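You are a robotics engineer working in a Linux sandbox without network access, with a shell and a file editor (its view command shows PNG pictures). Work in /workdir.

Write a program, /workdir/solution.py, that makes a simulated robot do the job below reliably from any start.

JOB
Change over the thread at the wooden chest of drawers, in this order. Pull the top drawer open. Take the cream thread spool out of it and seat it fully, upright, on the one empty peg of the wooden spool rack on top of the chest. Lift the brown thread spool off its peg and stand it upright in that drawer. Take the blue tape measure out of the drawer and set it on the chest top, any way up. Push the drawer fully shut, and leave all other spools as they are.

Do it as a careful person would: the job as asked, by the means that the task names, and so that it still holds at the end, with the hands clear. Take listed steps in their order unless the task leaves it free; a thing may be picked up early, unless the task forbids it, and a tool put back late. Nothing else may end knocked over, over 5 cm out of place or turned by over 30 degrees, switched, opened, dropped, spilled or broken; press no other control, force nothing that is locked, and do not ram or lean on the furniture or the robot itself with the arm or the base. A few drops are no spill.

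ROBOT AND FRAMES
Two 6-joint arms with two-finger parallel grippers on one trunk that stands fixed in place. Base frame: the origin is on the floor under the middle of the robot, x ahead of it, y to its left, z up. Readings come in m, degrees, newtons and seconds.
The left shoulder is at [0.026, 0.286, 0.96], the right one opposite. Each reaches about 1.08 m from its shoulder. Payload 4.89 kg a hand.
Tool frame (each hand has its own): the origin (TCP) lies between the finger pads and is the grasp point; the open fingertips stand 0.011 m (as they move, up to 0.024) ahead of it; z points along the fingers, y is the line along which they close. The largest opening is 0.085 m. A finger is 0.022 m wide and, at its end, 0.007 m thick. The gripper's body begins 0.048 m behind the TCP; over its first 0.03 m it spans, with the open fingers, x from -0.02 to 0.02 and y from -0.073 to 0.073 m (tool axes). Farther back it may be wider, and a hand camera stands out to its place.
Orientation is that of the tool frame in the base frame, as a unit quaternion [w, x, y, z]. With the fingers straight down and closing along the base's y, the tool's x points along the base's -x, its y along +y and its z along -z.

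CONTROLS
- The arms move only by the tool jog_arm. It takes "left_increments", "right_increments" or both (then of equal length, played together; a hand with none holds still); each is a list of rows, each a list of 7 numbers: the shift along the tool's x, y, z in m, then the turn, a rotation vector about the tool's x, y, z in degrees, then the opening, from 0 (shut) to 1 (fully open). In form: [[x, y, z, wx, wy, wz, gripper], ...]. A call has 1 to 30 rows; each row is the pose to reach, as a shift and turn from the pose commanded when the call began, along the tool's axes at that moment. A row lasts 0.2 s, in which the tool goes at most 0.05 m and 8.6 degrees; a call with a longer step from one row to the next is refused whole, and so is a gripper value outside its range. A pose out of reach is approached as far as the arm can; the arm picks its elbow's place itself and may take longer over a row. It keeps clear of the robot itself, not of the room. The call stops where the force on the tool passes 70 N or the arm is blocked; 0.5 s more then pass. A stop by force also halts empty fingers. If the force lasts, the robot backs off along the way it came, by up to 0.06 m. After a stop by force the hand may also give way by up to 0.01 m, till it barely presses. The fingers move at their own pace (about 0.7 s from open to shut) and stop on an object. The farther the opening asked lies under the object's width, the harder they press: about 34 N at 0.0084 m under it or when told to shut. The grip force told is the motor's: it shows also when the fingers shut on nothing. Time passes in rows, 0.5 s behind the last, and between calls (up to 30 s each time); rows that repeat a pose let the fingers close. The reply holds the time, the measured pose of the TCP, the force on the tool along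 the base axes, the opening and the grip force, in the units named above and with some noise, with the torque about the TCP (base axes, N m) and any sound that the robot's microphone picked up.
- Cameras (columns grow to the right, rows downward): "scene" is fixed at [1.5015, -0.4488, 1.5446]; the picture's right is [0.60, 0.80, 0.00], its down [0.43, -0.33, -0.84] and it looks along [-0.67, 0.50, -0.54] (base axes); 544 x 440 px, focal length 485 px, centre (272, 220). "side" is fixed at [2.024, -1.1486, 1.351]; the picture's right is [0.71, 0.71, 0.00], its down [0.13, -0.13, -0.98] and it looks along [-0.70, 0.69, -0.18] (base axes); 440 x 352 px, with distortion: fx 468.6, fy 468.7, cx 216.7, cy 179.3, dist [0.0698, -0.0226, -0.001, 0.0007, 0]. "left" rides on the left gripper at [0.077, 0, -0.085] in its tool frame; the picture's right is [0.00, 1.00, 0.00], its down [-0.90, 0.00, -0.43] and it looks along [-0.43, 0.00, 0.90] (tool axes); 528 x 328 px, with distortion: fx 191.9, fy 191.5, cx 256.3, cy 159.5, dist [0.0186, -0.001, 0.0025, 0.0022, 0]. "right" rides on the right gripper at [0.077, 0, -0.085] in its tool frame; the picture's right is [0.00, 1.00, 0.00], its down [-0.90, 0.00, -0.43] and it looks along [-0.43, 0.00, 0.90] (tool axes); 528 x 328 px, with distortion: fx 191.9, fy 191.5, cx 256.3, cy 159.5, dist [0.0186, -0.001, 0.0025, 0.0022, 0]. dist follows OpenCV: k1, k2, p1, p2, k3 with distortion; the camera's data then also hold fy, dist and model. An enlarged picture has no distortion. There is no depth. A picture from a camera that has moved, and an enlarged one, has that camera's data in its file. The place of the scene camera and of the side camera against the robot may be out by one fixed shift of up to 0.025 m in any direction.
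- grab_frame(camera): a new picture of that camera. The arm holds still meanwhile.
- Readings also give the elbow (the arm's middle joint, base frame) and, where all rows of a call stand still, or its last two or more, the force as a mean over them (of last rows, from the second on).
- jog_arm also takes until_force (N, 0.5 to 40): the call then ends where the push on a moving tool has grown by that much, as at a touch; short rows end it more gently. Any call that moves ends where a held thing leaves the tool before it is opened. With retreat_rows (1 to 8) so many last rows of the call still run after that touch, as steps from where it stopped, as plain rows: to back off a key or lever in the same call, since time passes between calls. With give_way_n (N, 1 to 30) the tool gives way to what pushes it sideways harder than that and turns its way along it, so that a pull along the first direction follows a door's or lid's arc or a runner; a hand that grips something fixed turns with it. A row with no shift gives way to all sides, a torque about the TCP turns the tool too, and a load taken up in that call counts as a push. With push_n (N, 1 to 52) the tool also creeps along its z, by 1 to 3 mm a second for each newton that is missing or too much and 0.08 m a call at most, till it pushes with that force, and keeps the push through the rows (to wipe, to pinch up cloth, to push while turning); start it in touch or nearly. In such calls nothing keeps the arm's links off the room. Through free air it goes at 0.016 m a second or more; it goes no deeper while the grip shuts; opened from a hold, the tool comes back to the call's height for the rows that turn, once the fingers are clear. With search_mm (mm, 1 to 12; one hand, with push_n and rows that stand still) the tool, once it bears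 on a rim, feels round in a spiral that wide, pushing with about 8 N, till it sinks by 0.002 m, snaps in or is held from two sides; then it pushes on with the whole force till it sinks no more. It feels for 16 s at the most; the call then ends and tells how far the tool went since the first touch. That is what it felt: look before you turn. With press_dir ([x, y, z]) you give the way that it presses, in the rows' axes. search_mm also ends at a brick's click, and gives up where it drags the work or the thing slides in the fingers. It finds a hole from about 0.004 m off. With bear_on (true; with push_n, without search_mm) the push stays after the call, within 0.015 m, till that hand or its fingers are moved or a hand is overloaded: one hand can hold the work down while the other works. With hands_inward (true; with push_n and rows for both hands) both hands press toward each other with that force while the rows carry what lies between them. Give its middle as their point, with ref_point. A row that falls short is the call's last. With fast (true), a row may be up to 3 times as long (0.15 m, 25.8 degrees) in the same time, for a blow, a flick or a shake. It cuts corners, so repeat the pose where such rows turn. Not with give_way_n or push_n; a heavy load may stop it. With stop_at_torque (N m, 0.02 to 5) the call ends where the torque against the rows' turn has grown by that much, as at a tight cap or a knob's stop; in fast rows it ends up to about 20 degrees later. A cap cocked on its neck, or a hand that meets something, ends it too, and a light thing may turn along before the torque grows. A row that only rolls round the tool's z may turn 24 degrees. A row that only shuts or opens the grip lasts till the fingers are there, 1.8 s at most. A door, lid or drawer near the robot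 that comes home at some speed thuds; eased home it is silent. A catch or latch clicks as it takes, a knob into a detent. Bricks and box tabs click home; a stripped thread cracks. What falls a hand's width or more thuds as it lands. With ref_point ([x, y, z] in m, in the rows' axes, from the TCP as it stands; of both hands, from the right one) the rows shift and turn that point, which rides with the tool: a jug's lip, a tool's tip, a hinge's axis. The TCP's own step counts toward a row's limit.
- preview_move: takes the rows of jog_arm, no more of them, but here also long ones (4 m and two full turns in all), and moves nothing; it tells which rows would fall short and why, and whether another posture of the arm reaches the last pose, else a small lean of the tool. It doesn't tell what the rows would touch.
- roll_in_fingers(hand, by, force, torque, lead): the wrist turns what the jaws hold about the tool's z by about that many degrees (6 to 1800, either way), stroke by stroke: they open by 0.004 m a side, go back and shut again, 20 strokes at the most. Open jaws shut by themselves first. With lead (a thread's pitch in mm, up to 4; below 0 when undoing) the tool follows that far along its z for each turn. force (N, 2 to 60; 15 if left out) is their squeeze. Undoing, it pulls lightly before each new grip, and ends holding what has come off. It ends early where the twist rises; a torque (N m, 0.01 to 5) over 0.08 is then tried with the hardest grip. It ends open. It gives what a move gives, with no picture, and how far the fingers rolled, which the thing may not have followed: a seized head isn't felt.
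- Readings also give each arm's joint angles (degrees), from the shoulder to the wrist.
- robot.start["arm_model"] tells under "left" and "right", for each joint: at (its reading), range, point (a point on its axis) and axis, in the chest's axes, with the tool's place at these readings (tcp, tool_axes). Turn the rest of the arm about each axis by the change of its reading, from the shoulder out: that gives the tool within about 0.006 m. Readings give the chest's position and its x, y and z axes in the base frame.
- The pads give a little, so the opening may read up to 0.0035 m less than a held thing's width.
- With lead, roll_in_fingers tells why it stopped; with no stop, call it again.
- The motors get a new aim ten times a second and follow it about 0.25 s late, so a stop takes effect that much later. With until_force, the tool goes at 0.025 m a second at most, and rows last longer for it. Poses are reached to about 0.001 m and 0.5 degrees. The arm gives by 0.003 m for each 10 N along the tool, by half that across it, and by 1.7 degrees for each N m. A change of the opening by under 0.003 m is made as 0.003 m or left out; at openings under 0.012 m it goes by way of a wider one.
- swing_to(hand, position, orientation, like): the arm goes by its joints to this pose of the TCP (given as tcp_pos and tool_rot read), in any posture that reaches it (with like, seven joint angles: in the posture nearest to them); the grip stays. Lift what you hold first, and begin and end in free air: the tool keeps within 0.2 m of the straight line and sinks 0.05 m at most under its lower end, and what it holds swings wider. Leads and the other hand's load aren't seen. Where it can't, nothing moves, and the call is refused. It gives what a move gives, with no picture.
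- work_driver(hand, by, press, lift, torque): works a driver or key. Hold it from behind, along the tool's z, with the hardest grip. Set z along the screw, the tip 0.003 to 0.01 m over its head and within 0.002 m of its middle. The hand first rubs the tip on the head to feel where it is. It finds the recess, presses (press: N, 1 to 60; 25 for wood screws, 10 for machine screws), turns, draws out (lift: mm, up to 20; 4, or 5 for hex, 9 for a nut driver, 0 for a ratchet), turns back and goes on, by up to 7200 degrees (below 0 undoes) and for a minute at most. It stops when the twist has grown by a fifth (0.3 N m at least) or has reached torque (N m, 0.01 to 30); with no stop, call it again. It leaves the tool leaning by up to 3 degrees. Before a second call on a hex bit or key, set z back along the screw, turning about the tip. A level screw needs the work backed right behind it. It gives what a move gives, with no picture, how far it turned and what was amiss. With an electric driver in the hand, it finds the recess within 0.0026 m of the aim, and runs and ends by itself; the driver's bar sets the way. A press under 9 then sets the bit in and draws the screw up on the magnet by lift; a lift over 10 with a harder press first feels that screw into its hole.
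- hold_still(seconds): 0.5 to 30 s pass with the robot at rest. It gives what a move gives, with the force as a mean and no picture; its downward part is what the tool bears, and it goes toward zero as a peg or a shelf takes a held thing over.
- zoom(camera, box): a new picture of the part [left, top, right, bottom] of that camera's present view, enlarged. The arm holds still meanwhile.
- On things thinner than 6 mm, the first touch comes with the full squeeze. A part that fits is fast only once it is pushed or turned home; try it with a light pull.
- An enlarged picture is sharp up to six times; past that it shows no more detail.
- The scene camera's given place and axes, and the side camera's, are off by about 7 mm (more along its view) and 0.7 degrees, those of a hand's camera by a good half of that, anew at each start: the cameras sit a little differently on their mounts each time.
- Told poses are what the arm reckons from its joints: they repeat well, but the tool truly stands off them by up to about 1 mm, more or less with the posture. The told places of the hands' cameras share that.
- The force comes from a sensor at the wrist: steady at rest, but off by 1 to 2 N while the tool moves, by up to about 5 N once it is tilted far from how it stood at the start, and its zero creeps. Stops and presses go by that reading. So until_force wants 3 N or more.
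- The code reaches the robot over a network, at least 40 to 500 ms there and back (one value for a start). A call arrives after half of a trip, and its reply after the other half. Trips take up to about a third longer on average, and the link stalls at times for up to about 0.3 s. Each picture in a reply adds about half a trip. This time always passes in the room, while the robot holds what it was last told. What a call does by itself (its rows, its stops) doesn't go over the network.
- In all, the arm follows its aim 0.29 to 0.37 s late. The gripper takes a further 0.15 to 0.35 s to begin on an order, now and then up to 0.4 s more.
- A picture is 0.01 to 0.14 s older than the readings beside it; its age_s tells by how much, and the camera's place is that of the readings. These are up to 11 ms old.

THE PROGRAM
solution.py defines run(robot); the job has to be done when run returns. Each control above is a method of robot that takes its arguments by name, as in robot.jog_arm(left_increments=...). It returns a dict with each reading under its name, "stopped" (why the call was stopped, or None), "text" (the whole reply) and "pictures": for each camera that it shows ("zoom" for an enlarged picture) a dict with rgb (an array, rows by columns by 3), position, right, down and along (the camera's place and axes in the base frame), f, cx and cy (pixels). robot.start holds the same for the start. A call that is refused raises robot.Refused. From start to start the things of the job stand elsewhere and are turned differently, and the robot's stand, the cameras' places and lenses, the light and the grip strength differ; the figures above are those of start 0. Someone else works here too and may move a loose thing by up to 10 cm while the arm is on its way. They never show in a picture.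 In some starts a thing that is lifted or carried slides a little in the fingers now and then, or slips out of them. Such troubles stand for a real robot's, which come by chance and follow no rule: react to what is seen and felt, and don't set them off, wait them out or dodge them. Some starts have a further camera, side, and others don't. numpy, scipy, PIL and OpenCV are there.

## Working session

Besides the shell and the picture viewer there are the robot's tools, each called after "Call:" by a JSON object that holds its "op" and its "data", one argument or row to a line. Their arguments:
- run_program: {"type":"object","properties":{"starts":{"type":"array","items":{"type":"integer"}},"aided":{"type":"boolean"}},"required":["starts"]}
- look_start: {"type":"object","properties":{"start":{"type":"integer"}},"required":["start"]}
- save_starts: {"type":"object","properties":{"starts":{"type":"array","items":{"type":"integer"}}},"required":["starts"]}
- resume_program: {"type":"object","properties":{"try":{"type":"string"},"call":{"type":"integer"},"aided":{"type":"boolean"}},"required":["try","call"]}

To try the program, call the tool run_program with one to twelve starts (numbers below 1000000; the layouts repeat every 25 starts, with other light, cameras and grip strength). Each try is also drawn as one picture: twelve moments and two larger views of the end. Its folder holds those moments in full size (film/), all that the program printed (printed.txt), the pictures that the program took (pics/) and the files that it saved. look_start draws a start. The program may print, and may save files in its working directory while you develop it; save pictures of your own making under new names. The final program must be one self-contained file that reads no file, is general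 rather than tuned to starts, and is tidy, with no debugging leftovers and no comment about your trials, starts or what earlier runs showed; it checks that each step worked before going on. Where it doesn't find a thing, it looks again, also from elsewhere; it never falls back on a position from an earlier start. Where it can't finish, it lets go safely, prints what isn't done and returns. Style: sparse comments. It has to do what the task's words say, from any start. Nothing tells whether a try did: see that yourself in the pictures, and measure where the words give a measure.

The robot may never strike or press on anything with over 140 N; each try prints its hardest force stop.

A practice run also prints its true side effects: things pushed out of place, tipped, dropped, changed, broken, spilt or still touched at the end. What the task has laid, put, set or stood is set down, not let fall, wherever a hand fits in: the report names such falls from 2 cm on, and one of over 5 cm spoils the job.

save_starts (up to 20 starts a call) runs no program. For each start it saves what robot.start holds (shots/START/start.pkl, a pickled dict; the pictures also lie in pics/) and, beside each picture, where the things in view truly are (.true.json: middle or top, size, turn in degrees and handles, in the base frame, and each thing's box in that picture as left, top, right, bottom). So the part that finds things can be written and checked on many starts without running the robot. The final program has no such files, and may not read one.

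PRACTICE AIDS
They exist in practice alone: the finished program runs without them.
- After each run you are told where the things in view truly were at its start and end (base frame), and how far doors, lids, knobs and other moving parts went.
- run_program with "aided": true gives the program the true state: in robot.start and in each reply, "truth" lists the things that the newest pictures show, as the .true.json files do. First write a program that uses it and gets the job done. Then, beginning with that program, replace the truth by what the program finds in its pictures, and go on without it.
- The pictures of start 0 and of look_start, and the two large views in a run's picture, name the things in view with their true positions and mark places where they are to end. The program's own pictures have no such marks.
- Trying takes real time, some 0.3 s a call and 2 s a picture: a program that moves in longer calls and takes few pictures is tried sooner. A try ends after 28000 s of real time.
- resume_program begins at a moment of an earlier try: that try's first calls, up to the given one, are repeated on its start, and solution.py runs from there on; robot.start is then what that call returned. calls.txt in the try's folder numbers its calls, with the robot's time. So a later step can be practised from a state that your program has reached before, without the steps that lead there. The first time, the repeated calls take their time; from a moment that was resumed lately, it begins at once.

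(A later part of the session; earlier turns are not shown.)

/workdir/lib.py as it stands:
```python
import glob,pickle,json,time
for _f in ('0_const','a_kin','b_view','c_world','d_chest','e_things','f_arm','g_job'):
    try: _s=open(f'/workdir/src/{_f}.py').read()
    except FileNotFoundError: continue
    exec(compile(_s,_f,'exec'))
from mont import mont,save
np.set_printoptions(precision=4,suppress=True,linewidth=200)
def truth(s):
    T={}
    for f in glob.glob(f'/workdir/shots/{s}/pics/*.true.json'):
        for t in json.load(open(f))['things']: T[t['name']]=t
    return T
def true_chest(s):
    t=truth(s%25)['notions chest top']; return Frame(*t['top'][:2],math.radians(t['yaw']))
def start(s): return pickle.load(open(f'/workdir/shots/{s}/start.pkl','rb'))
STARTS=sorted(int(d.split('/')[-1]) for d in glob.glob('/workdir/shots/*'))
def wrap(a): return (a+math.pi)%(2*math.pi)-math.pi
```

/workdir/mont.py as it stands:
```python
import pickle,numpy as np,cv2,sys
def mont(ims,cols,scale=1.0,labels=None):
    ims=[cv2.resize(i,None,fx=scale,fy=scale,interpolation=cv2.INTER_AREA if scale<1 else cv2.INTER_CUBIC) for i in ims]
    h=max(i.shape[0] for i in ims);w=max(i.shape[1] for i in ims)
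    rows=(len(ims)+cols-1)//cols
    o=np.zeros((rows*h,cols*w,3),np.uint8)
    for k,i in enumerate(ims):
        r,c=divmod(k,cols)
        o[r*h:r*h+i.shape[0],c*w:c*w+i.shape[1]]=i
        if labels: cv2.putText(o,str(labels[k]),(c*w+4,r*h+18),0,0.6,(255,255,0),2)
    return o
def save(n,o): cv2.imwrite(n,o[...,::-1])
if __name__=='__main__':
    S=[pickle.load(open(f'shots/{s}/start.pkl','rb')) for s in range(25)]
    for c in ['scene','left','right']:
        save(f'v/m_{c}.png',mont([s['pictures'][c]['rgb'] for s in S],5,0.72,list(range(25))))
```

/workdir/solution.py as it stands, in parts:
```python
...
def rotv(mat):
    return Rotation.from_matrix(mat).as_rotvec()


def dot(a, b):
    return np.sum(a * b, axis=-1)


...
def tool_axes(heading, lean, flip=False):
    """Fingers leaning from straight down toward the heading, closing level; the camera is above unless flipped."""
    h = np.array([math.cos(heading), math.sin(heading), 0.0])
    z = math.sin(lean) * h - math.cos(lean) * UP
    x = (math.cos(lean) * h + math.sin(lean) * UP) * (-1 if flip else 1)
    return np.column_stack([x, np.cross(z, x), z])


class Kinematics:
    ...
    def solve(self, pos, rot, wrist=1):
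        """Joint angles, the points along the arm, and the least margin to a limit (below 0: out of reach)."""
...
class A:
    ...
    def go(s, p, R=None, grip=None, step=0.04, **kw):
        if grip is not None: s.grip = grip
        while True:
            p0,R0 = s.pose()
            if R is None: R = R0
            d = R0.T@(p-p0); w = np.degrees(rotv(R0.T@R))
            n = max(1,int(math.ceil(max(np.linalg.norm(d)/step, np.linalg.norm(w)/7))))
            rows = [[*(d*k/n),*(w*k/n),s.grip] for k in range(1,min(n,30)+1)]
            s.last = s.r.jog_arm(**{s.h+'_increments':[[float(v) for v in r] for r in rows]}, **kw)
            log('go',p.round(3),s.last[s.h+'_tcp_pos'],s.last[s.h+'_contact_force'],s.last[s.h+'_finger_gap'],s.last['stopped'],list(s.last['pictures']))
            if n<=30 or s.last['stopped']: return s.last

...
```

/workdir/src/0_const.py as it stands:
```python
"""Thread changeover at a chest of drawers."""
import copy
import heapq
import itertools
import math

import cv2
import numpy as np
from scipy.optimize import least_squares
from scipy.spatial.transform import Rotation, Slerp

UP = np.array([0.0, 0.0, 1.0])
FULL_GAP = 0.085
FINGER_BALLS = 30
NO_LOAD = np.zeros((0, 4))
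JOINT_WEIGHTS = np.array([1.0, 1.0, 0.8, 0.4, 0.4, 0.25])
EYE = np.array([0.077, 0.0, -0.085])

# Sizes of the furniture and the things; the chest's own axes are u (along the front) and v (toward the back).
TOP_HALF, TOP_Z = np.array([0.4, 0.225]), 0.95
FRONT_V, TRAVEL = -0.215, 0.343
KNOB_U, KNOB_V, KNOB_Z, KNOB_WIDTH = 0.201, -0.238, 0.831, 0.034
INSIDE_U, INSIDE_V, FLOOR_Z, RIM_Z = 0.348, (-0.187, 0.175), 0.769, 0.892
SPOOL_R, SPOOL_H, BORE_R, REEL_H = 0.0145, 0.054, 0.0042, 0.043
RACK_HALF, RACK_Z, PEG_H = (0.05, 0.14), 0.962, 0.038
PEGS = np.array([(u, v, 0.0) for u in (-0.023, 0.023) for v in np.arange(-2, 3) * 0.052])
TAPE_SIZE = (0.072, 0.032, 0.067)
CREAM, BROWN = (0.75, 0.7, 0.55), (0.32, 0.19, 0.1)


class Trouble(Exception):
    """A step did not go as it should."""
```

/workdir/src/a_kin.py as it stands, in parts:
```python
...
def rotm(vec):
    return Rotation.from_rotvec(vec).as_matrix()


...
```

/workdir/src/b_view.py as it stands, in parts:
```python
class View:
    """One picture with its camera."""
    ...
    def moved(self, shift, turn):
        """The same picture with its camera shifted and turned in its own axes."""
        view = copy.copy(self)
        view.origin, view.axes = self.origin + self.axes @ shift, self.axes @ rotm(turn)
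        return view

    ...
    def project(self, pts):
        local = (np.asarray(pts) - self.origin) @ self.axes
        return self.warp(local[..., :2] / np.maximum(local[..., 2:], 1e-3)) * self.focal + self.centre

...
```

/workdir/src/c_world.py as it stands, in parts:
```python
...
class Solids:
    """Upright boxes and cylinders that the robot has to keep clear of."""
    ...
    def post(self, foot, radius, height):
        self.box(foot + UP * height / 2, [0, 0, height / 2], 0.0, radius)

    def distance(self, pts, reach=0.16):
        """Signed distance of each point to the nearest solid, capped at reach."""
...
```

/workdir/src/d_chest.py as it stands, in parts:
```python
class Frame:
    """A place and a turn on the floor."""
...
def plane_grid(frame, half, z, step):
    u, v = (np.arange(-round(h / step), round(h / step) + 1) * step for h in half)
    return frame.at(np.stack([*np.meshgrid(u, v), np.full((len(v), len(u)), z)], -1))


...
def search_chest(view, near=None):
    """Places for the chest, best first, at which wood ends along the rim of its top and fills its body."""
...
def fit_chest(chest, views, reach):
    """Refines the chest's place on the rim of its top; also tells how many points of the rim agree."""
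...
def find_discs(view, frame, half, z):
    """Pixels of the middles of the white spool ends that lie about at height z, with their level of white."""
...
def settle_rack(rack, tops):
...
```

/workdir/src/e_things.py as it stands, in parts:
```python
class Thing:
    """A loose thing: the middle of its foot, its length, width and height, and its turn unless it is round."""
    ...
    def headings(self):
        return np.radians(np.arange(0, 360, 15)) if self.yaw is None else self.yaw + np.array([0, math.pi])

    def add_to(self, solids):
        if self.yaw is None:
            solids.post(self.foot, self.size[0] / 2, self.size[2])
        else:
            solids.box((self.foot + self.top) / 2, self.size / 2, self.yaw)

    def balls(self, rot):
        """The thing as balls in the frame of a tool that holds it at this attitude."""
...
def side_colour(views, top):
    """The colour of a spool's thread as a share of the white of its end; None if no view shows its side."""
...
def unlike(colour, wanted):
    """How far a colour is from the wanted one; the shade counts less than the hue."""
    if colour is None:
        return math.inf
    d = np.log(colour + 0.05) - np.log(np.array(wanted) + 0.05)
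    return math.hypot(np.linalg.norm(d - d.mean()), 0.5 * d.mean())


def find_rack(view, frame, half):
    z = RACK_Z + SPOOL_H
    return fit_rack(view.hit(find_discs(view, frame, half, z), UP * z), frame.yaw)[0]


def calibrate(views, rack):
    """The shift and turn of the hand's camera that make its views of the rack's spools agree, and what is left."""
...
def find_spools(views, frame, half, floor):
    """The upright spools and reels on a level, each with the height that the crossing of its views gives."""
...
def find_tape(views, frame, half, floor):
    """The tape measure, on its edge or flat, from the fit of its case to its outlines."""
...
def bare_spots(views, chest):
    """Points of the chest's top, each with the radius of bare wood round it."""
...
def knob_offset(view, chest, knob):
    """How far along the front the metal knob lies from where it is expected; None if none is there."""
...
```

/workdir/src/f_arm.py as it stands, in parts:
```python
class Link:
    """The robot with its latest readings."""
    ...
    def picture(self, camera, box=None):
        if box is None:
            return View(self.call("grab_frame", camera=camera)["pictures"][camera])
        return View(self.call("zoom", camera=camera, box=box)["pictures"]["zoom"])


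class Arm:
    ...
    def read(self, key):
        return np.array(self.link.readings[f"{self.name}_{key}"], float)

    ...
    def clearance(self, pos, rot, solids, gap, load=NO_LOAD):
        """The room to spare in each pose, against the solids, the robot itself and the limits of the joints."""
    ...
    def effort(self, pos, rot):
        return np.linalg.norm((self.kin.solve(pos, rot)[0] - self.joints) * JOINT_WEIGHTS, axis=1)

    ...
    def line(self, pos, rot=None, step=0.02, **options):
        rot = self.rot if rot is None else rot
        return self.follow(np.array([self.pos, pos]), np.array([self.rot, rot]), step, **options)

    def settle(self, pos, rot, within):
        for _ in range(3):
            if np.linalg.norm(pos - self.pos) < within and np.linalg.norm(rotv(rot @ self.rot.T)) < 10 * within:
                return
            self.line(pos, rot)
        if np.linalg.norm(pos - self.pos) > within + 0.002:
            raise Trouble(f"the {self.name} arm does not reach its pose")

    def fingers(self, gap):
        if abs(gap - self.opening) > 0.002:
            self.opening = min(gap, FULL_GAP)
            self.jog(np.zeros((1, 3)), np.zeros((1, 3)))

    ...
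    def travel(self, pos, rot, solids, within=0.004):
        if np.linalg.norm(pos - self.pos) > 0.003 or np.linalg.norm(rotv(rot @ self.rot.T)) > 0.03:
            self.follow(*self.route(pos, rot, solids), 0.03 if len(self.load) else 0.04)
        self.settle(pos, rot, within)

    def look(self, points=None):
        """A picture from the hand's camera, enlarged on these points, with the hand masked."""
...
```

```bash
cd /workdir; cat > src/g_job.py <<'E'


def attitudes(headings, leans):
    return np.array([tool_axes(heading, math.radians(lean)) for heading in headings for lean in leans])


def merit(room):
    """Rises with the room to spare, steeply where there is little."""
    return np.where(room > 0.002, -0.03 / (np.abs(room) + 0.001), -np.inf)


def halo(point, radius):
    return point + radius * np.array(list(itertools.product((-1, 1), repeat=3)))


class Job:
    def __init__(self, robot):
        self.link = Link(robot)
        self.arms = left, right = [Arm(self.link, name) for name in ("left", "right")]
        left.other, right.other = right, left
        self.chest = self.rack = None
        self.out = 0.0
        self.racked, self.loose, self.top_views = {}, [], []
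        self.active = self.held = self.lean = self.way_back = None

    def solids(self, skip=None, out=None):
        out, solids = self.out if out is None else out, Solids()

        def block(*spans):
            low, high = np.sort(spans).T
            solids.box(self.chest.at((low + high) / 2), (high - low) / 2, self.chest.yaw)

        (half_u, half_v), both = TOP_HALF, np.array([-1, 1])
        solids.box(*BEAM)
        solids.post(np.zeros(3), 0.05, 2.0)
        block(both * half_u, both * half_v, (TOP_Z - 0.024, TOP_Z if self.rack else TOP_Z + 0.17))
        block(both * half_u, (FRONT_V, half_v), (0, TOP_Z - 0.024))
        # The room: a wall behind, low furniture ahead, and tall things on and beside the end away from the rack.
        block(both * 3, (half_v + 0.035, 1), (0, 3))
        block(both * 3, (-3, -0.72), (0, 0.8))
        if self.rack:
            far = -np.sign(self.chest.local(self.rack.origin)[0])
            block((far * 0.1, far * half_u), (-0.1, half_v), (TOP_Z, TOP_Z + 0.16))
            block((far * 0.48, far * 2), (-half_v, half_v), (0, 1.33))
            solids.box(self.rack.at(0, 0, TOP_Z), (*RACK_HALF, RACK_Z - TOP_Z), self.rack.yaw)
            for peg in set(range(len(PEGS))) - set(self.racked):
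                solids.post(self.peg(peg), 0.003, PEG_H)
        block(both * 0.383, (FRONT_V - out, INSIDE_V[0] - out), (0.735, TOP_Z - 0.024))
        block(both * INSIDE_U, (FRONT_V - out, FRONT_V), (0.735, FLOOR_Z))
        for side in both:
            block((side * INSIDE_U, side * (INSIDE_U + 0.014)), (FRONT_V - out, FRONT_V), (0.735, RIM_Z))
            if skip != "knobs":
                solids.post(self.knob(side, out) - UP * KNOB_WIDTH / 2, KNOB_WIDTH / 2, KNOB_WIDTH)
        for thing in [*self.racked.values(), *self.loose]:
            if thing is not skip and skip != "knobs":
                thing.add_to(solids)
        for spool in self.racked.values() if skip == "knobs" else ():
            spool.add_to(solids)
        return solids

    def peg(self, index):
        return self.rack.at(PEGS[index] + UP * RACK_Z)

    def knob(self, side, out):
        return self.chest.at(side * KNOB_U, KNOB_V - out, KNOB_Z)

    def opening(self):
        """The middle and half size of the part of the drawer that is out in the open."""
        front, back = INSIDE_V[0] - self.out, -TOP_HALF[1]
        middle = self.chest.at(0, (front + back) / 2, 0)
        return Frame(*middle[:2], self.chest.yaw), np.array([INSIDE_U, (back - front) / 2])

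    def nearest_arm(self, point):
        return min(self.arms, key=lambda arm: np.linalg.norm((arm.kin.foot - point)[:2]))

    def use(self, arm):
        if self.active not in (None, arm):
            self.active.travel(*self.active.home, self.solids(), within=0.01)
        self.active = arm

    def vantage(self, arm, eyes, points, earlier=()):
        """Takes the hand's camera to the place that shows most of these points and differs from the earlier views."""
        self.use(arm)
        rot = np.tile(attitudes(self.chest.yaw + np.radians(np.arange(0, 360, 22.5)), (5, 20, 35, 50, 65)),
                      (len(eyes), 1, 1))
        eyes = np.repeat(eyes, len(rot) // len(eyes), 0)
        pos, axes = eyes - rot @ arm.mount[0], rot @ arm.mount[1]
        local = (points - eyes[:, None]) @ axes
        x, y, depth = np.moveaxis(local, -1, 0)
        score = 8 * ((np.abs(x) < 1.25 * depth) & (y > -0.75 * depth) & (y < 0.18 * depth)).mean(1)
        score -= 0.6 * arm.effort(pos, rot)
        if earlier:
            score += np.min([2 * np.minimum(np.linalg.norm(eyes - view.origin, axis=1) / 0.2, 1)
                             + np.minimum(np.linalg.norm(rotv(axes @ view.axes.T), axis=1), 1) for view in earlier], 0)
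        solids = self.solids()
        keep = np.argsort(-score - 100 * (arm.kin.solve(pos, rot)[2] > 0.15))[:300]
        score = score[keep] + 0.5 * merit(arm.clearance(pos[keep], rot[keep], solids, FULL_GAP, arm.load) - 0.01)
        if not np.isfinite(score.max()):
            raise Trouble("no place to look from")
        best = keep[score.argmax()]
        dbg("vantage", arm.name, self.chest.local(eyes[best]), score.max())
        if self.held is None:
            arm.fingers(FULL_GAP)
        arm.travel(pos[best], rot[best], solids, within=0.01)

    def eyes_over(self, frame, half, heights):
        return np.concatenate([plane_grid(frame, half, z, min(half) / 1.2).reshape(-1, 3) for z in heights])

    def find_chest(self):
        """Finds the chest roughly with the fixed camera, then exactly with a hand's."""
        self.rack = None
        view = self.link.picture("scene")
        places = search_chest(view)
        rack = find_rack(view, places[0][1], TOP_HALF + 0.3)

        def bears_rack(chest):
            return (rack is not None and np.all(np.abs(chest.local(rack.origin)[:2]) < TOP_HALF)
                    and abs(math.sin(rack.yaw - chest.yaw)) < 0.12)

        self.chest = max(places, key=lambda place: place[0] * (1.3 if bears_rack(place[1]) else 1))[1]
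        arm = self.nearest_arm(rack.origin if rack else self.chest.origin)
        dbg("rough", self.chest, rack)
        top, views = plane_grid(self.chest, TOP_HALF, TOP_Z, 0.1).reshape(-1, 3), []
        eyes = self.eyes_over(Frame(*self.chest.at(0, -0.2, 0)[:2], self.chest.yaw), (0.55, 0.2), [TOP_Z + 0.5])
        while self.rack is None:
            if len(views) == 3:
                raise Trouble("the spool rack was not found")
            self.vantage(arm, eyes, top, views)
            views.append(arm.look())
            self.chest = search_chest(views[-1], self.chest)[0][1]
            self.rack = find_rack(views[-1], self.chest, TOP_HALF)
        dbg("overview", self.chest, self.rack)
        self.racked = {peg: Thing(self.peg(peg)) for peg in range(len(PEGS))}
        uncorrected = arm.eye_error is None
        closer = self.survey_rack(arm)
        if uncorrected:
            views = [view.moved(arm.eye_error[:3], arm.eye_error[3:]) for view in views]
        self.top_views = views + closer
        self.chest, agreeing = fit_chest(self.chest, self.top_views, 0.024)
        dbg("chest", self.chest, agreeing)
        if min(agreeing) < 12:
            raise Trouble("the chest's top was not made out")

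    def survey_rack(self, arm):
        """Looks at the rack from several sides, which also tells how the hand's camera sits on its mount."""
        views = []
        while len(views) < (3 if arm.eye_error is None else 2):
            eyes = self.eyes_over(self.rack, (0.25, 0.25), [RACK_Z + 0.3])
            self.vantage(arm, eyes, self.rack.at(PEGS * 1.7 + UP * RACK_Z), views)
            views.append(arm.look())
            rack = find_rack(views[-1], self.rack, np.add(RACK_HALF, 0.13))
            if rack is None:
                raise Trouble("the spool rack was not made out")
            self.rack = rack
        if arm.eye_error is None:
            error, left = calibrate(views, self.rack)
            dbg("calibrated", arm.name, error, left)
            if left > 0.001:
                raise Trouble("the views of the rack disagree")
            arm.eye_error = error
            views = [view.moved(error[:3], error[3:]) for view in views]
        z = RACK_Z + SPOOL_H
        tops = np.concatenate([v.hit(find_discs(v, self.rack, np.add(RACK_HALF, 0.02), z), UP * z) for v in views])
        self.rack, pegs = settle_rack(self.rack, tops)
        middles = {peg: np.median(tops[pegs == peg], 0) for peg in set(pegs.tolist()) - {-1}}
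        self.racked = {peg: Thing(top - UP * SPOOL_H, colour=side_colour(views, top)) for peg, top in middles.items()}
        dbg("rack", self.rack, self.racked)
        return views

    def survey_drawer(self):
        frame, half = self.opening()
        arm = self.active if self.held else self.nearest_arm(frame.origin)
        if arm.eye_error is None:
            self.survey_rack(arm)
        floor, views, tiles = plane_grid(frame, half - 0.02, FLOOR_Z, 0.05).reshape(-1, 3), [], []
        for _ in range(2):
            self.vantage(arm, self.eyes_over(frame, half - 0.03, [FLOOR_Z + 0.36, FLOOR_Z + 0.44]), floor, views)
            views.append(arm.look())
            for side in (-1, 1):
                tiles.append(arm.look(floor[side * frame.local(floor)[:, 0] > -0.06] + UP * SPOOL_H))
        spools, tape = find_spools(tiles, frame, half, FLOOR_Z), find_tape(views, frame, half, FLOOR_Z)
        self.loose = [thing for thing in self.loose if thing.foot[2] > RIM_Z] + spools + [tape] * (tape is not None)
        dbg("drawer", self.loose)
        return spools, tape

    def slide_drawer(self, goal):
        """Takes a knob and draws or pushes the drawer till it is out by so much."""
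        stations = np.linspace(self.out, goal, 4)
        scenes = [self.solids("knobs", out) for out in stations]
        aims = list(itertools.product((0, -10, 10), (55, 62, 70, 78)))
        rot = np.array([tool_axes(self.chest.yaw + math.radians(90 + a), math.radians(lean)) for a, lean in aims])
        inward, options = self.chest.axes[:, 1], []
        for arm, side in itertools.product(self.arms, (-1, 1)):
            rooms = [arm.clearance(self.knob(side, out) - inward * 0.007 - back * rot[:, :, 2], rot, solids, 0.06)
                     + 0.01 * (back == 0) for out, solids in zip(stations, scenes) for back in (0, 0.08)]
            score = merit(np.min(rooms, 0) - 0.004) - 0.1 * np.abs(aims)[:, 0] - 0.3 * (arm is not self.active)
            options.append((score.max(), arm, side, rot[score.argmax()]))
        score, arm, side, rot = max(options, key=lambda option: option[0])
        dbg("knob", [o[0] for o in options], arm.name, side, aims[int(np.argmin(np.abs(rot - rot).sum()))])
        if not np.isfinite(score):
            raise Trouble("no knob is in reach")
        self.use(arm)
        grasp = self.knob(side, self.out) - inward * 0.007
        arm.fingers(0.06)
        arm.travel(grasp - 0.08 * rot[:, 2], rot, self.solids(), within=0.001)
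        offset = knob_offset(arm.look(), self.chest, self.knob(side, self.out))
        dbg("knob offset", offset)
        if offset is None or abs(offset) > 0.012:
            raise Trouble("the knob is not where it should be")
        self.way_back = arm.pos
        if arm.line(grasp, rot, until_force=8):
            raise Trouble("the hand met something on its way to the knob")
        arm.fingers(KNOB_WIDTH - 0.012)
        if abs(arm.gap - KNOB_WIDTH) > 0.005:
            raise Trouble("the knob was missed")
        shut = arm.pos + inward * self.out
        try:
            if goal > 0:
                arm.line(shut - inward * (goal + 0.003), rot, step=0.005, until_force=30)
            else:
                stuck = self.out > 0.012 and arm.line(shut - inward * 0.008, rot, step=0.005, until_force=30)
                home = not stuck and arm.line(shut + inward * 0.012, rot, step=0.001, until_force=15)
        finally:
            self.out, self.loose = max(dot(shut - arm.pos, inward), 0), []
            self.way_back = arm.pos - 0.08 * rot[:, 2]
        dbg("slid", dot(shut - arm.pos, inward))
        kept = abs(arm.gap - KNOB_WIDTH) < 0.006
        self.let_go(0.06)
        if not kept or abs(self.out - goal) > (0.02 if goal > 0 else 0.004) or (goal == 0 and not home):
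            raise Trouble("the drawer did not go all the way")

    def let_go(self, gap):
        arm = self.active
        arm.fingers(gap)
        self.held, arm.load = None, NO_LOAD
        self.back_off()

    def back_off(self):
        way_back, self.way_back = self.way_back, None
        if way_back is not None:
            self.active.line(way_back, step=0.015)

    def column(self, arm, pos, rot, rise, solids, gap, load):
        """The room to spare on the straight way down to these poses."""
        room = arm.clearance(pos + UP * rise, rot, solids, gap, load)
        for share in (0, 0.6, 0.3, 0.12):
            ok = room > 0
            if ok.any():
                room[ok] = np.minimum(room[ok], arm.clearance(pos[ok] + UP * rise * share, rot[ok], solids, gap))
        return room

    def best_place(self, arm, thing, lean, spots, bonus, solids):
        """The merit, the spot and the attitude of the best way to set a thing down."""
        rot = attitudes(self.chest.yaw + np.radians(np.arange(0, 360, 15)), [lean])
        count, load = len(rot), thing.balls(tool_axes(thing.headings()[0], math.radians(lean)))
        spots, rot = np.repeat(spots, count, 0), np.tile(rot, (len(spots), 1, 1))
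        pos = spots + thing.grasp - thing.foot
        room = self.column(arm, pos, rot, rise_over(spots[0]), solids, thing.size[1] + SPARE_GAP, load)
        score = merit(room) + np.repeat(bonus, count) - arm.effort(pos, rot)
        return score.max(), spots[score.argmax()], rot[score.argmax()]

    def pick(self, thing, spots, bonus, look_again):
        """Takes a thing in a way that lets the hand set it down on one of the spots."""
        solids, rise, gap, options = self.solids(thing), rise_over(thing.foot), thing.size[1] + SPARE_GAP, []
        for arm, lean in itertools.product(self.arms, LEANS):
            rot = attitudes(thing.headings(), [lean])
            pos = np.tile(thing.grasp, (len(rot), 1))
            room = self.column(arm, pos, rot, rise, solids, gap, thing.balls(rot[0]))
            score = merit(room) - arm.effort(pos, rot) - 0.04 * abs(lean - 10) - 1.5 * (arm.eye_error is None)
            if np.isfinite(score.max()):
                place = self.best_place(arm, thing, lean, spots, bonus, solids)[0]
                options.append((score.max() + place, arm, lean, thing.headings()[score.argmax()]))
                dbg(" option", arm.name, lean, round(score.max(), 1), round(place, 1), room[score.argmax()].round(4))
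        score, arm, lean, heading = max(options, key=lambda option: option[0], default=(-np.inf, 0, 0, 0))
        if not np.isfinite(score):
            raise Trouble("it is out of the hands' reach")
        dbg("pick", arm.name, lean, math.degrees(heading - self.chest.yaw), score)
        if arm.eye_error is None:
            self.survey_rack(arm)
            raise Trouble("the other hand's camera had to be set up first")
        self.use(arm)
        arm.fingers(gap)
        arm.travel(thing.grasp + UP * rise, tool_axes(heading, math.radians(lean)), self.solids())
        now = look_again(arm, thing)
        dbg("again", thing, now)
        if now is None or np.linalg.norm(now.grasp - thing.grasp) > 0.006:
            raise Trouble("it is no longer where it was")
        if now.yaw is not None:
            turn = (now.yaw - heading + math.pi / 2) % math.pi - math.pi / 2
            if abs(turn) > 0.25:
                raise Trouble("it has been turned")
            heading += turn
        rot = tool_axes(heading, math.radians(lean))
        arm.settle(now.grasp + UP * rise, rot, 0.001)
        self.way_back = arm.pos
        if arm.line(now.grasp, rot, step=0.008, until_force=5):
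            raise Trouble("the hand met something on its way down")
        arm.settle(now.grasp, rot, 0.0008)
        arm.fingers(now.size[1] - 0.011)
        dbg("gripped", arm.gap, arm.read("contact_force"))
        if abs(arm.gap - now.size[1]) > 0.006:
            raise Trouble("the fingers missed it")
        self.held, self.lean, arm.load = now, lean, now.balls(rot)
        self.loose = [other for other in self.loose if other is not thing]
        self.racked = {peg: other for peg, other in self.racked.items() if other is not thing}
        dbg("snap", arm)
        self.back_off()
        self.check_hold()
        dbg("snap", arm)

    def holding(self):
        return self.held is not None and abs(self.active.gap - self.held.size[1]) < 0.007

    def check_hold(self):
        if not self.holding():
            raise Trouble("it slipped out of the fingers")

    def bring(self, spots, bonus):
        """Carries the held thing over the best of the spots, and tells which that is."""
        arm, thing, solids = self.active, self.held, self.solids()
        score, spot, rot = self.best_place(arm, thing, self.lean, spots, bonus, solids)
        if not np.isfinite(score):
            raise Trouble("there is no place for it in reach")
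        dbg("bring", self.chest.local(spot), score)
        arm.travel(spot + thing.grasp - thing.foot + UP * rise_over(spot), rot, solids, within=0.001)
        self.check_hold()
        self.way_back = arm.pos
        return spot, rot

    def lower(self, pos, rot, slow_from):
        """Goes down till the held thing bears; tells how far above the pose that was."""
        arm = self.active
        if not arm.line(pos + UP * slow_from, rot, step=0.008, until_force=5):
            arm.line(pos - UP * 0.012, rot, step=0.002, until_force=5)
        self.check_hold()
        dbg("lowered", arm.pos - pos, arm.read("contact_force"))
        return arm.pos[2] - pos[2]

    def set_down(self, spots, bonus):
        thing = self.held
        spot, rot = self.bring(spots, bonus)
        dbg("snap", self.active)
        if not -0.009 < self.lower(spot + thing.grasp - thing.foot, rot, 0.022) < 0.016:
            raise Trouble("it did not come to rest where it should")
        self.let_go(thing.size[1] + SPARE_GAP)
        placed = Thing(spot, thing.size, None if thing.yaw is None else math.atan2(rot[0, 1], -rot[1, 1]))
        self.loose.append(placed)
        return placed

    def spool_again(self, arm, spool):
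        view = arm.look(halo(spool.top, 0.035))
        top = spool.foot[2] + SPOOL_H
        tops = view.hit(find_discs(view, Frame(*spool.foot[:2], 0), (0.03, 0.03), top), UP * top)
        return Thing(tops[0] - UP * SPOOL_H) if len(tops) == 1 else None

    def tape_again(self, arm, tape):
        view = arm.look(halo(tape.grasp, 0.06))
        return find_tape([view], Frame(*tape.foot[:2], 0), np.full(2, 0.08), tape.foot[2])

    def free_floor(self):
        frame, half = self.opening()
        spots = plane_grid(frame, np.maximum(half - 0.055, 0), FLOOR_Z, 0.035).reshape(-1, 3)
        room = np.min([np.linalg.norm(spots - thing.foot, axis=1) - thing.size[0] for thing in self.loose]
                      + [np.full(len(spots), 0.06)], 0)
        return self.choose(spots[room > 0.025], 60 * room[room > 0.025])

    def bare_top(self):
        spots, room = bare_spots(self.top_views, self.chest)
        room = np.minimum(room, self.solids().distance(spots + UP * 0.04) + 0.02)
        ok = room > 0.036
        return self.choose(spots[ok], 150 * np.minimum(room[ok], 0.055))

    def choose(self, spots, bonus):
        """A spread of the best spots, those near the robot first."""
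        order, kept = np.argsort(np.linalg.norm(spots, axis=1) * 4 - bonus), []
        for i in order:
            if len(kept) < 14 and all(np.linalg.norm(spots[i] - spots[k]) > 0.065 for k in kept):
                kept.append(i)
        if not kept:
            raise Trouble("there is no free place for it")
        return spots[kept], bonus[kept]

    def open_drawer(self):
        self.slide_drawer(TRAVEL - 0.006)

    def seat_cream(self):
        empty = sorted(set(range(len(PEGS))) - set(self.racked))
        if len(empty) != 1:
            self.survey_rack(self.active)
            raise Trouble("the rack does not show one empty peg")
        if self.held is None:
            spools = [spool for spool in self.survey_drawer()[0] if unlike(spool.colour, CREAM) < 0.35]
            if not spools:
                raise Trouble("the cream spool was not found")
            cream = min(spools, key=lambda spool: unlike(spool.colour, CREAM) + 30 * abs(spool.size[2] - SPOOL_H))
            cream.size[2] = SPOOL_H
            self.pick(cream, [self.peg(empty[0])], [0], self.spool_again)
        arm, spool = self.active, self.held
        _, rot = self.bring([self.peg(empty[0])], [0])
        view, z = arm.look(), RACK_Z + SPOOL_H
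        tops = view.hit(find_discs(view, self.rack, RACK_HALF, z), UP * z)
        rack, pegs = settle_rack(self.rack, tops)
        dbg("rack again", self.rack, rack, pegs)
        if np.sum(pegs >= 0) < 3:
            self.back_off()
            self.survey_rack(arm)
            raise Trouble("the rack has been moved")
        self.rack = rack
        dbg("snap", arm)
        seated = self.peg(empty[0]) + spool.grasp - spool.foot
        arm.settle(seated + UP * (PEG_H + 0.018), rot, 0.0004)
        if self.lower(seated, rot, PEG_H + 0.012) > 0.015:
            raise Trouble("the spool did not go down the peg")
        self.let_go(spool.size[1] + SPARE_GAP)
        self.racked[empty[0]] = Thing(self.peg(empty[0]))
        now = self.spool_again(arm, self.racked[empty[0]])
        dbg("seated", self.racked[empty[0]], now)
        if now is None or np.linalg.norm(now.foot - self.peg(empty[0])) > 0.005:
            raise Trouble("the spool is not on its peg")

    def stow_brown(self):
        if self.held is None:
            brown = min(self.racked.values(), key=lambda spool: unlike(spool.colour, BROWN))
            if unlike(brown.colour, BROWN) > 0.4:
                self.survey_rack(self.active)
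                raise Trouble("the brown spool was not found")
            self.pick(brown, *self.free_floor(), self.spool_again)
        placed = self.set_down(*self.free_floor())
        now = self.spool_again(self.active, placed)
        dbg("stowed", placed, now)
        if now is None or np.linalg.norm(now.foot - placed.foot) > 0.012:
            raise Trouble("the spool does not stand in the drawer")

    def lay_out_tape(self):
        if self.held is None:
            tape = self.survey_drawer()[1]
            if tape is None:
                raise Trouble("the tape measure was not found")
            self.pick(tape, *self.bare_top(), self.tape_again)
        placed = self.set_down(*self.bare_top())
        now = self.tape_again(self.active, placed)
        dbg("laid", placed, now)

    def shut_drawer(self):
        self.slide_drawer(0.0)

    def recover(self):
        """Brings the hand back into free air after a trouble."""
        if self.holding():
            self.back_off()
        elif self.active:
            self.let_go(max(self.active.opening, min(self.active.gap + SPARE_GAP, 0.06)))

    def attempt(self, step, tries=5):
        for _ in range(tries):
            try:
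                step()
                return True
            except Trouble as trouble:
                print(f"{step.__name__}: {trouble}")
                dbg("TROUBLE", trouble)
            try:
                self.recover()
            except Trouble as trouble:
                print(f"{step.__name__}: {trouble}")
        return False

    def stand_clear(self):
        if self.held is not None:
            self.set_down(*self.bare_top())
        self.use(None)


def rise_over(foot):
    return 0.125 if foot[2] < RIM_Z else 0.075


def run(robot):
    job = Job(robot)
    steps = [(job.find_chest, "find the chest"), (job.open_drawer, "open the top drawer"),
             (job.seat_cream, "seat the cream spool"), (job.stow_brown, "stand the brown spool in the drawer"),
             (job.lay_out_tape, "set the tape measure on the top"), (job.shut_drawer, "shut the drawer")]
    while steps and job.attempt(steps[0][0]):
        steps.pop(0)
    if not job.attempt(job.stand_clear, 3):
        steps.append((None, "take the hands clear"))
    print("Not done: " + "; ".join(words for _, words in steps) if steps else "Done.")
E
cat > src/z_debug.py <<'E'


import pickle, time, traceback
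np.set_printoptions(precision=4, suppress=True, linewidth=220)
_LOG = open("log.txt", "w"); _VIEWS = []; _JOB = [None]; _T0 = time.time()
def _fmt(a):
    if isinstance(a, Frame): return f"F({a.origin[0]:.4f},{a.origin[1]:.4f},{math.degrees(a.yaw):.2f})"
    if isinstance(a, Thing): return f"T({a.foot},h{a.size[2]:.4f}" + (f",yaw{math.degrees(a.yaw):.1f}" if a.yaw is not None else "") + (f",c{np.round(a.colour,2)}" if a.colour is not None else "") + ")"
    if isinstance(a, dict) and a and isinstance(next(iter(a.values())), Thing): return "".join(f"\n    {k}: {_fmt(v)}" for k, v in a.items())
    if isinstance(a, list) and a and isinstance(a[0], Thing): return "".join(f"\n    {_fmt(v)}" for v in a)
    return str(a)
def dbg(*a):
    if a[0] == "snap":
        if SNAP:
            arm = a[1]; arm.look(halo(arm.pos, 0.04))
        return
    if a[0] == "view":
        view, arm = a[1:]
        _VIEWS.append(dict(view={k: v for k, v in view.__dict__.items()}, arm=arm.name, pos=arm.pos, rot=arm.rot, gap=arm.gap, truth=arm.link.readings.get("truth"), eye=arm.eye_error))
        a = (" view", len(_VIEWS) - 1, round(view.focal[0]))
    r = _JOB[0].link.readings if _JOB[0] else {}
    print(f"[{_N[0]} {r.get('clock', 0):.0f} {time.time() - _T0:.0f}]", *map(_fmt, a), file=_LOG, flush=True)
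_N = [0]
_init, _call, _run = Job.__init__, Link.call, run
def _new_init(self, robot):
    _init(self, robot); _JOB[0] = self
def _new_call(self, control, **k):
    _N[0] += 1
    return _call(self, control, **k)
Job.__init__, Link.call = _new_init, _new_call
def run(robot):
    try:
        _run(robot)
    except Exception:
        print(traceback.format_exc()[-900:]); print(traceback.format_exc(), file=_LOG, flush=True)
    finally:
        pickle.dump(_VIEWS, open("views.pkl", "wb"))
E
cat > build.py <<'E'
import sys,re
files=['0_const','a_kin','b_view','c_world','d_chest','e_things','f_arm','g_job']
s=''.join(open(f'/workdir/src/{f}.py').read() for f in files)
mode=sys.argv[1] if len(sys.argv)>1 else 'dev'
if mode=='final':
    s=re.sub(r'(?m)^ *dbg\(.*\n','',s)
else:
    s+=f"\nSNAP = {mode=='snap'}\n"+open('/workdir/src/z_debug.py').read()
compile(s,'solution','exec')
open('/workdir/solution.py','w').write(s); print(len(s.splitlines()),'lines')
E
python3 - <<'E'
s=open('/workdir/src/0_const.py').read()
s=s.replace("FINGER_BALLS = 30\n","FINGER_BALLS = 30\nBEAM = (0.06, 0, 0.775), (0.11, 0.55, 0.025)\nSPARE_GAP = 0.015\nLEANS = (0, 15, 30, 45, 58, -15, -30, -45)\n")
s=s.replace("EYE = np.array([0.077, 0.0, -0.085])\n","")
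open('/workdir/src/0_const.py','w').write(s)
s=open('/workdir/lib.py').read()
s=s.replace("from mont import","def dbg(*a): pass\nfrom mont import")
s+='''
def views(run):
    out=[]
    for d in pickle.load(open(glob.glob(f'/workdir/runs/{run}*/views.pkl')[0],'rb')):
        v=View.__new__(View); v.__dict__.update(d['view']); v.info=d; out.append(v)
    return out
'''
open('/workdir/lib.py','w').write(s)
E
python3 build.py snap
```

```text
1359 lines
```

Call:
{"op": "run_program", "data": {
  "starts": [3],
  "aided": true
}}

```text
start 3: the program ran to its end; ended at 152 s after 58 calls; force stops 0; side effects: none; picture: runs/009_start3/film.png
truly, at the start (base frame, m): top notions chest drawer middle [0.797, 0.051, 0.81], slid to 0.0 (shut 0.0, open 0.343); free peg top [0.904, 0.33, 0.962], turned -135.0 degrees; thread spool middle [1.019, 0.151, 0.989], turned -135.0 degrees; notions chest top top [0.845, 0.004, 0.95], turned -135.0 degrees; measuring jug middle [0.704, -0.138, 1.022], turned -135.0 degrees
truly, at the end (base frame, m): top notions chest drawer middle [0.557, 0.291, 0.81], slid to 0.3397 (shut 0.0, open 0.343); thread spool middle [0.903, 0.331, 0.989], turned 97.0 degrees; free peg top [0.904, 0.33, 0.962], turned -135.0 degrees; thread spool middle [1.019, 0.151, 0.989], turned -135.0 degrees; top notions chest drawer inside top [0.601, 0.248, 0.769], turned -135.0 degrees; tape measure middle [0.784, 0.344, 0.803], turned 113.0 degrees; notions chest top top [0.845, 0.004, 0.95], turned -135.0 degrees; measuring jug middle [0.704, -0.138, 1.022], turned -135.0 degrees
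truly, parts that move: top notions chest drawer slides from 0 (shut) to 343 (open) mm: 0 at the start, 0 to 339.7 on the way, 339.7 at the end; second notions chest drawer slides from 0 (shut) to 343 (open) mm: 0 at the start, 0 to 0 on the way, 0 at the end
stow_brown: it is out of the hands' reach
stow_brown: it is out of the hands' reach
stow_brown: it is out of the hands' reach
stow_brown: it is out of the hands' reach
stow_brown: it is out of the hands' reach
Not done: stand the brown spool in the drawer; set the tape measure on the top; shut the drawer
```

```bash
cd /workdir; wc -l src/[0a-g]_*.py; grep -v "tapefit" runs/009_start3/log.txt | cut -c1-190 | head -150
```

```text
   34 src/0_const.py
  102 src/a_kin.py
  110 src/a_kin_full.py
   60 src/b_view.py
   71 src/c_world.py
  183 src/d_chest.py
  196 src/e_things.py
  187 src/f_arm.py
  487 src/g_job.py
 1430 total
[1 0 7] rough F(0.8662,0.0018,225.00) F(0.9844,0.2352,224.40)
[1 0 7] vantage left [ 0.     -0.3667  1.45  ] 7.1715981898244285
[1 0 7]  route left 1 [0.0485 0.05  ]
[2 11 17]  jog left 23 [0.6186 0.2493 1.3358] [-1.   1.5  2. ] 0.0851 {} None
[3 11 19]  view 0 192
[3 11 20] overview F(0.8396,0.0106,225.00) F(0.9604,0.2449,225.13)
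[3 11 20] vantage left [-0.0422 -0.2881  1.262 ] 7.16676717762042
[3 11 20]  route left 1 [0.05   0.0386]
[4 14 23]  jog left 8 [0.6808 0.2377 1.1485] [-1.1  0.4  2. ] 0.0851 {} None
[5 14 24]  view 1 192
[5 14 24] vantage left [-0.2497 -0.2882  1.262 ] 8.953964101259203
[5 14 24]  route left 1 [0.0383 0.05  ]
[6 19 29]  jog left 13 [0.8116 0.4042 1.147 ] [-1.1  0.4  1.1] 0.0851 {} None
[7 19 31]  view 2 192
[7 19 31] vantage left [-0.0441 -0.0736  1.262 ] 9.180457549726809
[7 19 31]  route left 1 [0.05   0.0265]
[8 25 36]  jog left 21 [0.8271 0.2594 1.1085] [-0.2  0.3  0. ] 0.0851 {} None
[9 30 42]  jog left 21 [0.8069 0.0876 1.1482] [ 0.6 -0.1  0.7] 0.0851 {} None
[10 30 44]  view 3 192
[10 30 45] calibrated left [ 0.0024 -0.0031  0.0061  0.0056  0.     -0.0064] 0.00016627887532779105
[10 30 46] rack F(0.9611,0.2398,225.49) 
    1: T([0.9401 0.2926 0.962 ],h0.0540,c[0.38 0.16 0.15])
    2: T([0.9772 0.2562 0.962 ],h0.0540,c[0.16 0.14 0.1 ])
    3: T([1.0141 0.2198 0.962 ],h0.0540,c[0.22 0.28 0.18])
    4: T([1.0513 0.1832 0.962 ],h0.0540,c[0.41 0.38 0.35])
    5: T([0.871  0.2961 0.962 ],h0.0540,c[0.66 0.47 0.18])
    6: T([0.908  0.2598 0.962 ],h0.0540,c[0.78 0.73 0.65])
    7: T([0.9451 0.2234 0.962 ],h0.0540,c[0.19 0.22 0.32])
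    8: T([0.982  0.1872 0.962 ],h0.0540,c[0.72 0.5  0.49])
    9: T([1.0189 0.1505 0.962 ],h0.0540,c[0.36 0.23 0.13])
[10 30 46] chest F(0.8454,0.0003,225.51) [115, 201]
[10 30 46] knob [np.float64(-1.852615288508716), np.float64(-inf), np.float64(-inf), np.float64(-inf)] left -1 (0, 55)
[11 35 50]  jog left 1 [0.8069 0.0876 1.1481] [ 0.2 -0.3  0.6] 0.0603 {} None
[11 35 52]  route left 2 [0.0265 0.05  ]
[12 42 60]  jog left 25 [0.7709 0.3015 1.0835] [-0.5 -0.3  1.3] 0.0603 {} None
[13 48 67]  jog left 25 [0.7651 0.3618 0.8764] [-1.6  0.9  2.6] 0.0603 {} None
[14 48 69]  view 4 192
[14 48 69] knob offset -0.0022960629921259515
[15 53 74]  jog left 6 [0.8119 0.3147 0.8309] [-1.5  1.3  2.5] 0.0603 {'until_force': 8} None
[16 55 77]  jog left 1 [0.8141 0.3178 0.8314] [7.1 8.6 2.2] 0.034 {} None
[17 61 88]  jog left 25 [0.7368 0.3951 0.8315] [21.   4.7  4. ] 0.034 {'until_force': 30} None
[18 67 101]  jog left 25 [0.6533 0.4788 0.8314] [26.7  9.9  4. ] 0.034 {'until_force': 30} None
[19 73 114]  jog left 25 [0.5736 0.5583 0.8314] [33.7 16.7  2.8] 0.034 {'until_force': 30} None
[19 73 114] slid 0.3401047878696243
[20 75 119]  jog left 1 [0.5737 0.5584 0.8314] [-1.3  0.7  2.9] 0.0599 {} None
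[21 78 123]  jog left 8 [0.5179 0.5986 0.8767] [-0.9  1.   2.6] 0.0599 {} None
[21 78 123] vantage left [-0.1009 -0.4769  1.209 ] 7.121529355420574
[22 80 125]  jog left 1 [0.5182 0.5991 0.8766] [-1.2  0.5  2.3] 0.0851 {} None
[22 80 125]  route left 1 [0.05 0.05]
[23 83 129]  jog left 10 [0.5456 0.4374 1.1025] [-0.8  0.6  1.2] 0.0851 {} None
[24 83 131]  view 5 192
[25 83 132]  view 6 392
[26 83 134]  view 7 390
[26 83 134] vantage left [ 0.1009 -0.4769  1.209 ] 10.012362913898507
[26 83 134]  route left 1 [0.05   0.0459]
[27 88 139]  jog left 15 [0.5264 0.3194 1.106 ] [-0.2  0.5  0.7] 0.0851 {} None
[28 92 145]  jog left 15 [0.484  0.2151 1.117 ] [ 0.5  0.3 -0.4] 0.0851 {} None
[29 92 146]  view 8 192
[30 92 148]  view 9 426
[31 92 149]  view 10 437
[31 92 151] drawer 
    T([0.7066 0.4252 0.769 ],h0.0381,c[0.57 0.37 0.26])
    T([0.6358 0.3535 0.769 ],h0.0390,c[0.31 0.24 0.41])
    T([0.5652 0.2819 0.769 ],h0.0393,c[0.67 0.58 0.3 ])
    T([0.4952 0.2099 0.769 ],h0.0397,c[0.2  0.37 0.37])
    T([0.6935 0.3674 0.769 ],h0.0496,c[0.59 0.55 0.45])
    T([0.4241 0.1385 0.769 ],h0.0392,c[0.64 0.42 0.49])
[31 92 151]  option left 0 -3.1 -inf 0.0149
[31 92 151]  option left 15 -3.1 -8.3 0.0136
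[31 92 151]  option left 30 -3.8 -inf 0.0136
[31 92 151]  option left 45 -5.1 -inf 0.0102
[31 92 151]  option left -15 -3.9 -8.2 0.0136
[31 92 151]  option left -30 -4.7 -inf 0.0136
[31 92 151]  option left -45 -6.0 -inf 0.0102
[31 92 151] pick left 15 -15.511889304906129 -11.353137891225716
[32 98 156]  jog left 1 [0.4842 0.2151 1.117 ] [ 1.   0.3 -0.6] 0.0444 {} None
[32 98 156]  route left 1 [0.0459 0.05  ]
[33 102 161]  jog left 13 [0.6932 0.3677 0.9311] [0.3 0.3 0. ] 0.0444 {} None
[34 102 163]  view 11 636
[34 102 163] again T([0.6935 0.3674 0.769 ],h0.0540,c[0.59 0.55 0.45]) T([0.6917 0.3669 0.769 ],h0.0540)
[35 104 165]  jog left 3 [0.6926 0.3668 0.9313] [0.1 0.4 0. ] 0.0444 {} None
[36 110 174]  jog left 18 [0.6908 0.367  0.8058] [0.2 0.4 0.4] 0.0444 {'until_force': 5} None
[37 111 176]  jog left 3 [0.6913 0.3667 0.8058] [-0.2  0.7  0.5] 0.0444 {} None
[38 113 178]  jog left 3 [0.6926 0.3675 0.8057] [0.  0.7 0. ] 0.0444 {} None
[39 115 179]  jog left 3 [0.6913 0.3664 0.8066] [0.1 0.5 0.1] 0.0444 {} None
[40 116 182]  jog left 1 [0.6913 0.3664 0.8065] [0.3 0.8 0.2] 0.0289 {} None
[40 116 182] gripped 0.0289 [0.3 0.8 0.2]
[41 116 184]  view 12 300
[42 120 189]  jog left 11 [0.6925 0.3673 0.9316] [ 0.2  0.5 -0.5] 0.0289 {} None
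[43 120 190]  view 13 300
[43 120 190] bring [-0.275  -0.1893  0.962 ] -7.65404135174326
[43 120 190]  route left 1 [0.05   0.0115]
[44 124 196]  jog left 12 [0.9032 0.3285 1.0729] [-0.6  0.8  0.7] 0.0289 {} None
[45 126 199]  jog left 3 [0.9033 0.3289 1.074 ] [-0.2  1.1  0.7] 0.0289 {} None
[46 126 201]  view 14 192
[46 126 201] rack again F(0.9611,0.2398,225.49) F(0.9607,0.2399,225.43) [5 1 6 7 2 3]
[47 126 203]  view 15 338
[48 128 205]  jog left 3 [0.9022 0.3302 1.0559] [-0.3  1.1  0.9] 0.0289 {} None
[49 130 208]  jog left 3 [0.9032 0.3285 1.0549] [0.  0.7 0.8] 0.0289 {} None
[50 132 210]  jog left 3 [0.9028 0.3296 1.0548] [-0.6  0.5  1.1] 0.0289 {} None
[51 133 213]  jog left 3 [0.9027 0.3296 1.0487] [-0.5  0.3  0.8] 0.0289 {'until_force': 5} None
[52 138 222]  jog left 18 [0.9029 0.3294 1.0188] [-0.6  0.4  0.8] 0.0289 {'until_force': 5} None
[53 141 229]  jog left 18 [0.9031 0.3294 0.9994] [-0.1  0.3  1.9] 0.0289 {'until_force': 5} stopped in row 14 (left hand): the force on the tool changed by as much as was asked; the commande
[53 141 229] lowered [0.0004 0.0001 0.0004] [-0.1  0.3  1.9]
[54 143 234]  jog left 1 [0.9031 0.3294 0.9994] [0.1 0.  1.3] 0.044 {} None
[55 145 237]  jog left 7 [0.9031 0.3284 1.0734] [-0.2  0.6  0.1] 0.044 {} None
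[56 145 238]  view 16 586
[56 145 238] seated T([0.9027 0.3293 0.962 ],h0.0540) T([0.902  0.3297 0.962 ],h0.0540)
[56 145 238] TROUBLE it is out of the hands' reach
[57 147 241]  jog left 1 [0.903  0.3285 1.0733] [0.  0.9 0.3] 0.0592 {} None
[57 147 241] TROUBLE it is out of the hands' reach
[57 147 241] TROUBLE it is out of the hands' reach
[57 147 241] TROUBLE it is out of the hands' reach
[57 147 241] TROUBLE it is out of the hands' reach
[57 147 241]  route left 1 [0.0242 0.0485]
[58 152 246]  jog left 16 [0.4828 0.4001 1.2438] [ 0.2 -0.2  0.3] 0.0592 {} None
```

```bash
cd /workdir; cat >> lib.py <<'E'
class Stub:
    def __init__(s,st): s.start=st
def fake_job(s,out=0.0):
    j=Job(Stub(start(s))); j.chest=true_chest(s); j.rack=Frame(*j.chest.at(-.25,-.085,0)[:2],j.chest.yaw)
    j.racked={k:Thing(j.peg(k)) for k in range(1,10)}; j.out=out; j.active=j.arms[0]
    return j
E
cat > t10.py <<'E'
from lib import *
V=views('009_start3'); T=true_chest(3); rack=Frame(*T.at(-.25,-.085,0)[:2],T.yaw)
print(truth(3)['spool rack'])
for i in (0,1,2,3,14):
    v=V[i]
    if v.info['eye'] is not None:
        e=v.info['eye']; v=copy.copy(v); v.axes=v.axes@rotm(-e[3:]); v.origin=v.origin-v.axes@e[:3]
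    px=find_discs(v,rack,(.07,.16),1.016); tops=v.hit(px,UP*1.016); r,pegs=settle_rack(rack,tops)
    ok=pegs>=0; P=rack.at(PEGS[pegs[ok]]+UP*1.016)
    f=least_squares(lambda x:(v.moved(x[:3],x[3:]).project(P)-px[ok]).ravel(),np.zeros(6),x_scale=.01)
    cov=np.linalg.inv(f.jac.T@f.jac)*np.mean(f.fun**2)
    print(i,ok.sum(),(f.x*1000).round(1),np.sqrt(np.diag(cov)*1e6).round(1),np.std(f.fun).round(3), T.local(v.origin), np.degrees(math.atan2(*T.local(T.origin+v.axes[:,0])[1::-1])).round(), np.degrees(math.acos(-v.axes[2,2])).round())
save('v/a.png',mont([V[i].rgb for i in (0,1,2,3,4,6,11,12,13,14,15,16)],3,1.2,(0,1,2,3,4,6,11,12,13,14,15,16)))
E
python3 t10.py
```

```text
Traceback (most recent call last):
  File "/workdir/t10.py", line 3, in <module>
    print(truth(3)['spool rack'])
          ~~~~~~~~^^^^^^^^^^^^^^
KeyError: 'spool rack'
```

View /workdir/v/a.png

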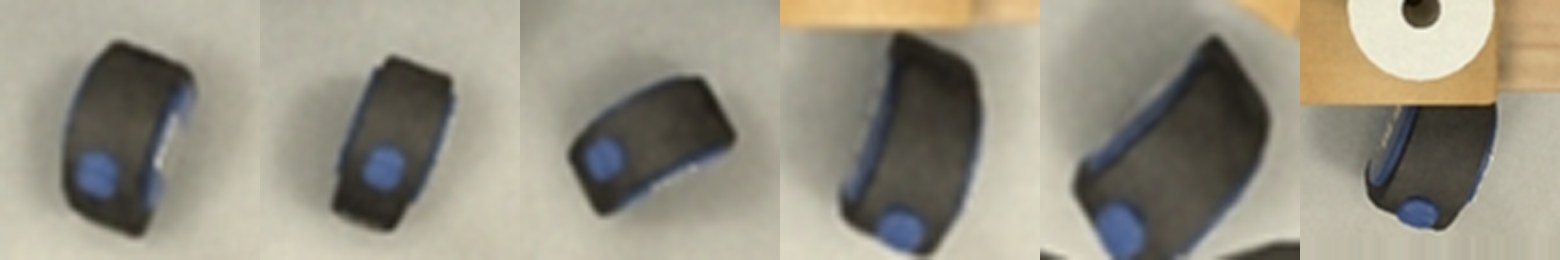

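```bash
cd /workdir; sed -i "/spool rack/d" t10.py; python3 t10.py
```

```text
0 9 [-2.   0.2  2.5  6.   5.6  3.2] [1.8 1.9 1.5 3.2 3.6 2.3] 0.067 [-0.0129 -0.3485  1.4503] -0.0 24.0
1 9 [-0.1 -2.6  4.7  4.   1.8  0.7] [0.6 0.5 0.6 1.5 1.7 1.1] 0.061 [-0.0421 -0.2951  1.2629] 23.0 25.0
2 9 [ 1.1 -1.6  4.4  1.4  1.3  1.7] [0.1 0.1 0.2 0.5 0.6 0.2] 0.026 [-0.2488 -0.2955  1.2616] -45.0 9.0
3 9 [-0.  -4.2  4.2  0.5  3.3  1.5] [0.3 0.3 0.2 1.  1.  0.5] 0.04 [-0.0455 -0.08    1.2623] 68.0 9.0
14 6 [ 1.1 -2.   4.8  1.4  1.2  1. ] [0.1 0.2 0.1 1.3 0.8 0.3] 0.029 [-0.2338 -0.1503  1.1765] -44.0 11.0
```

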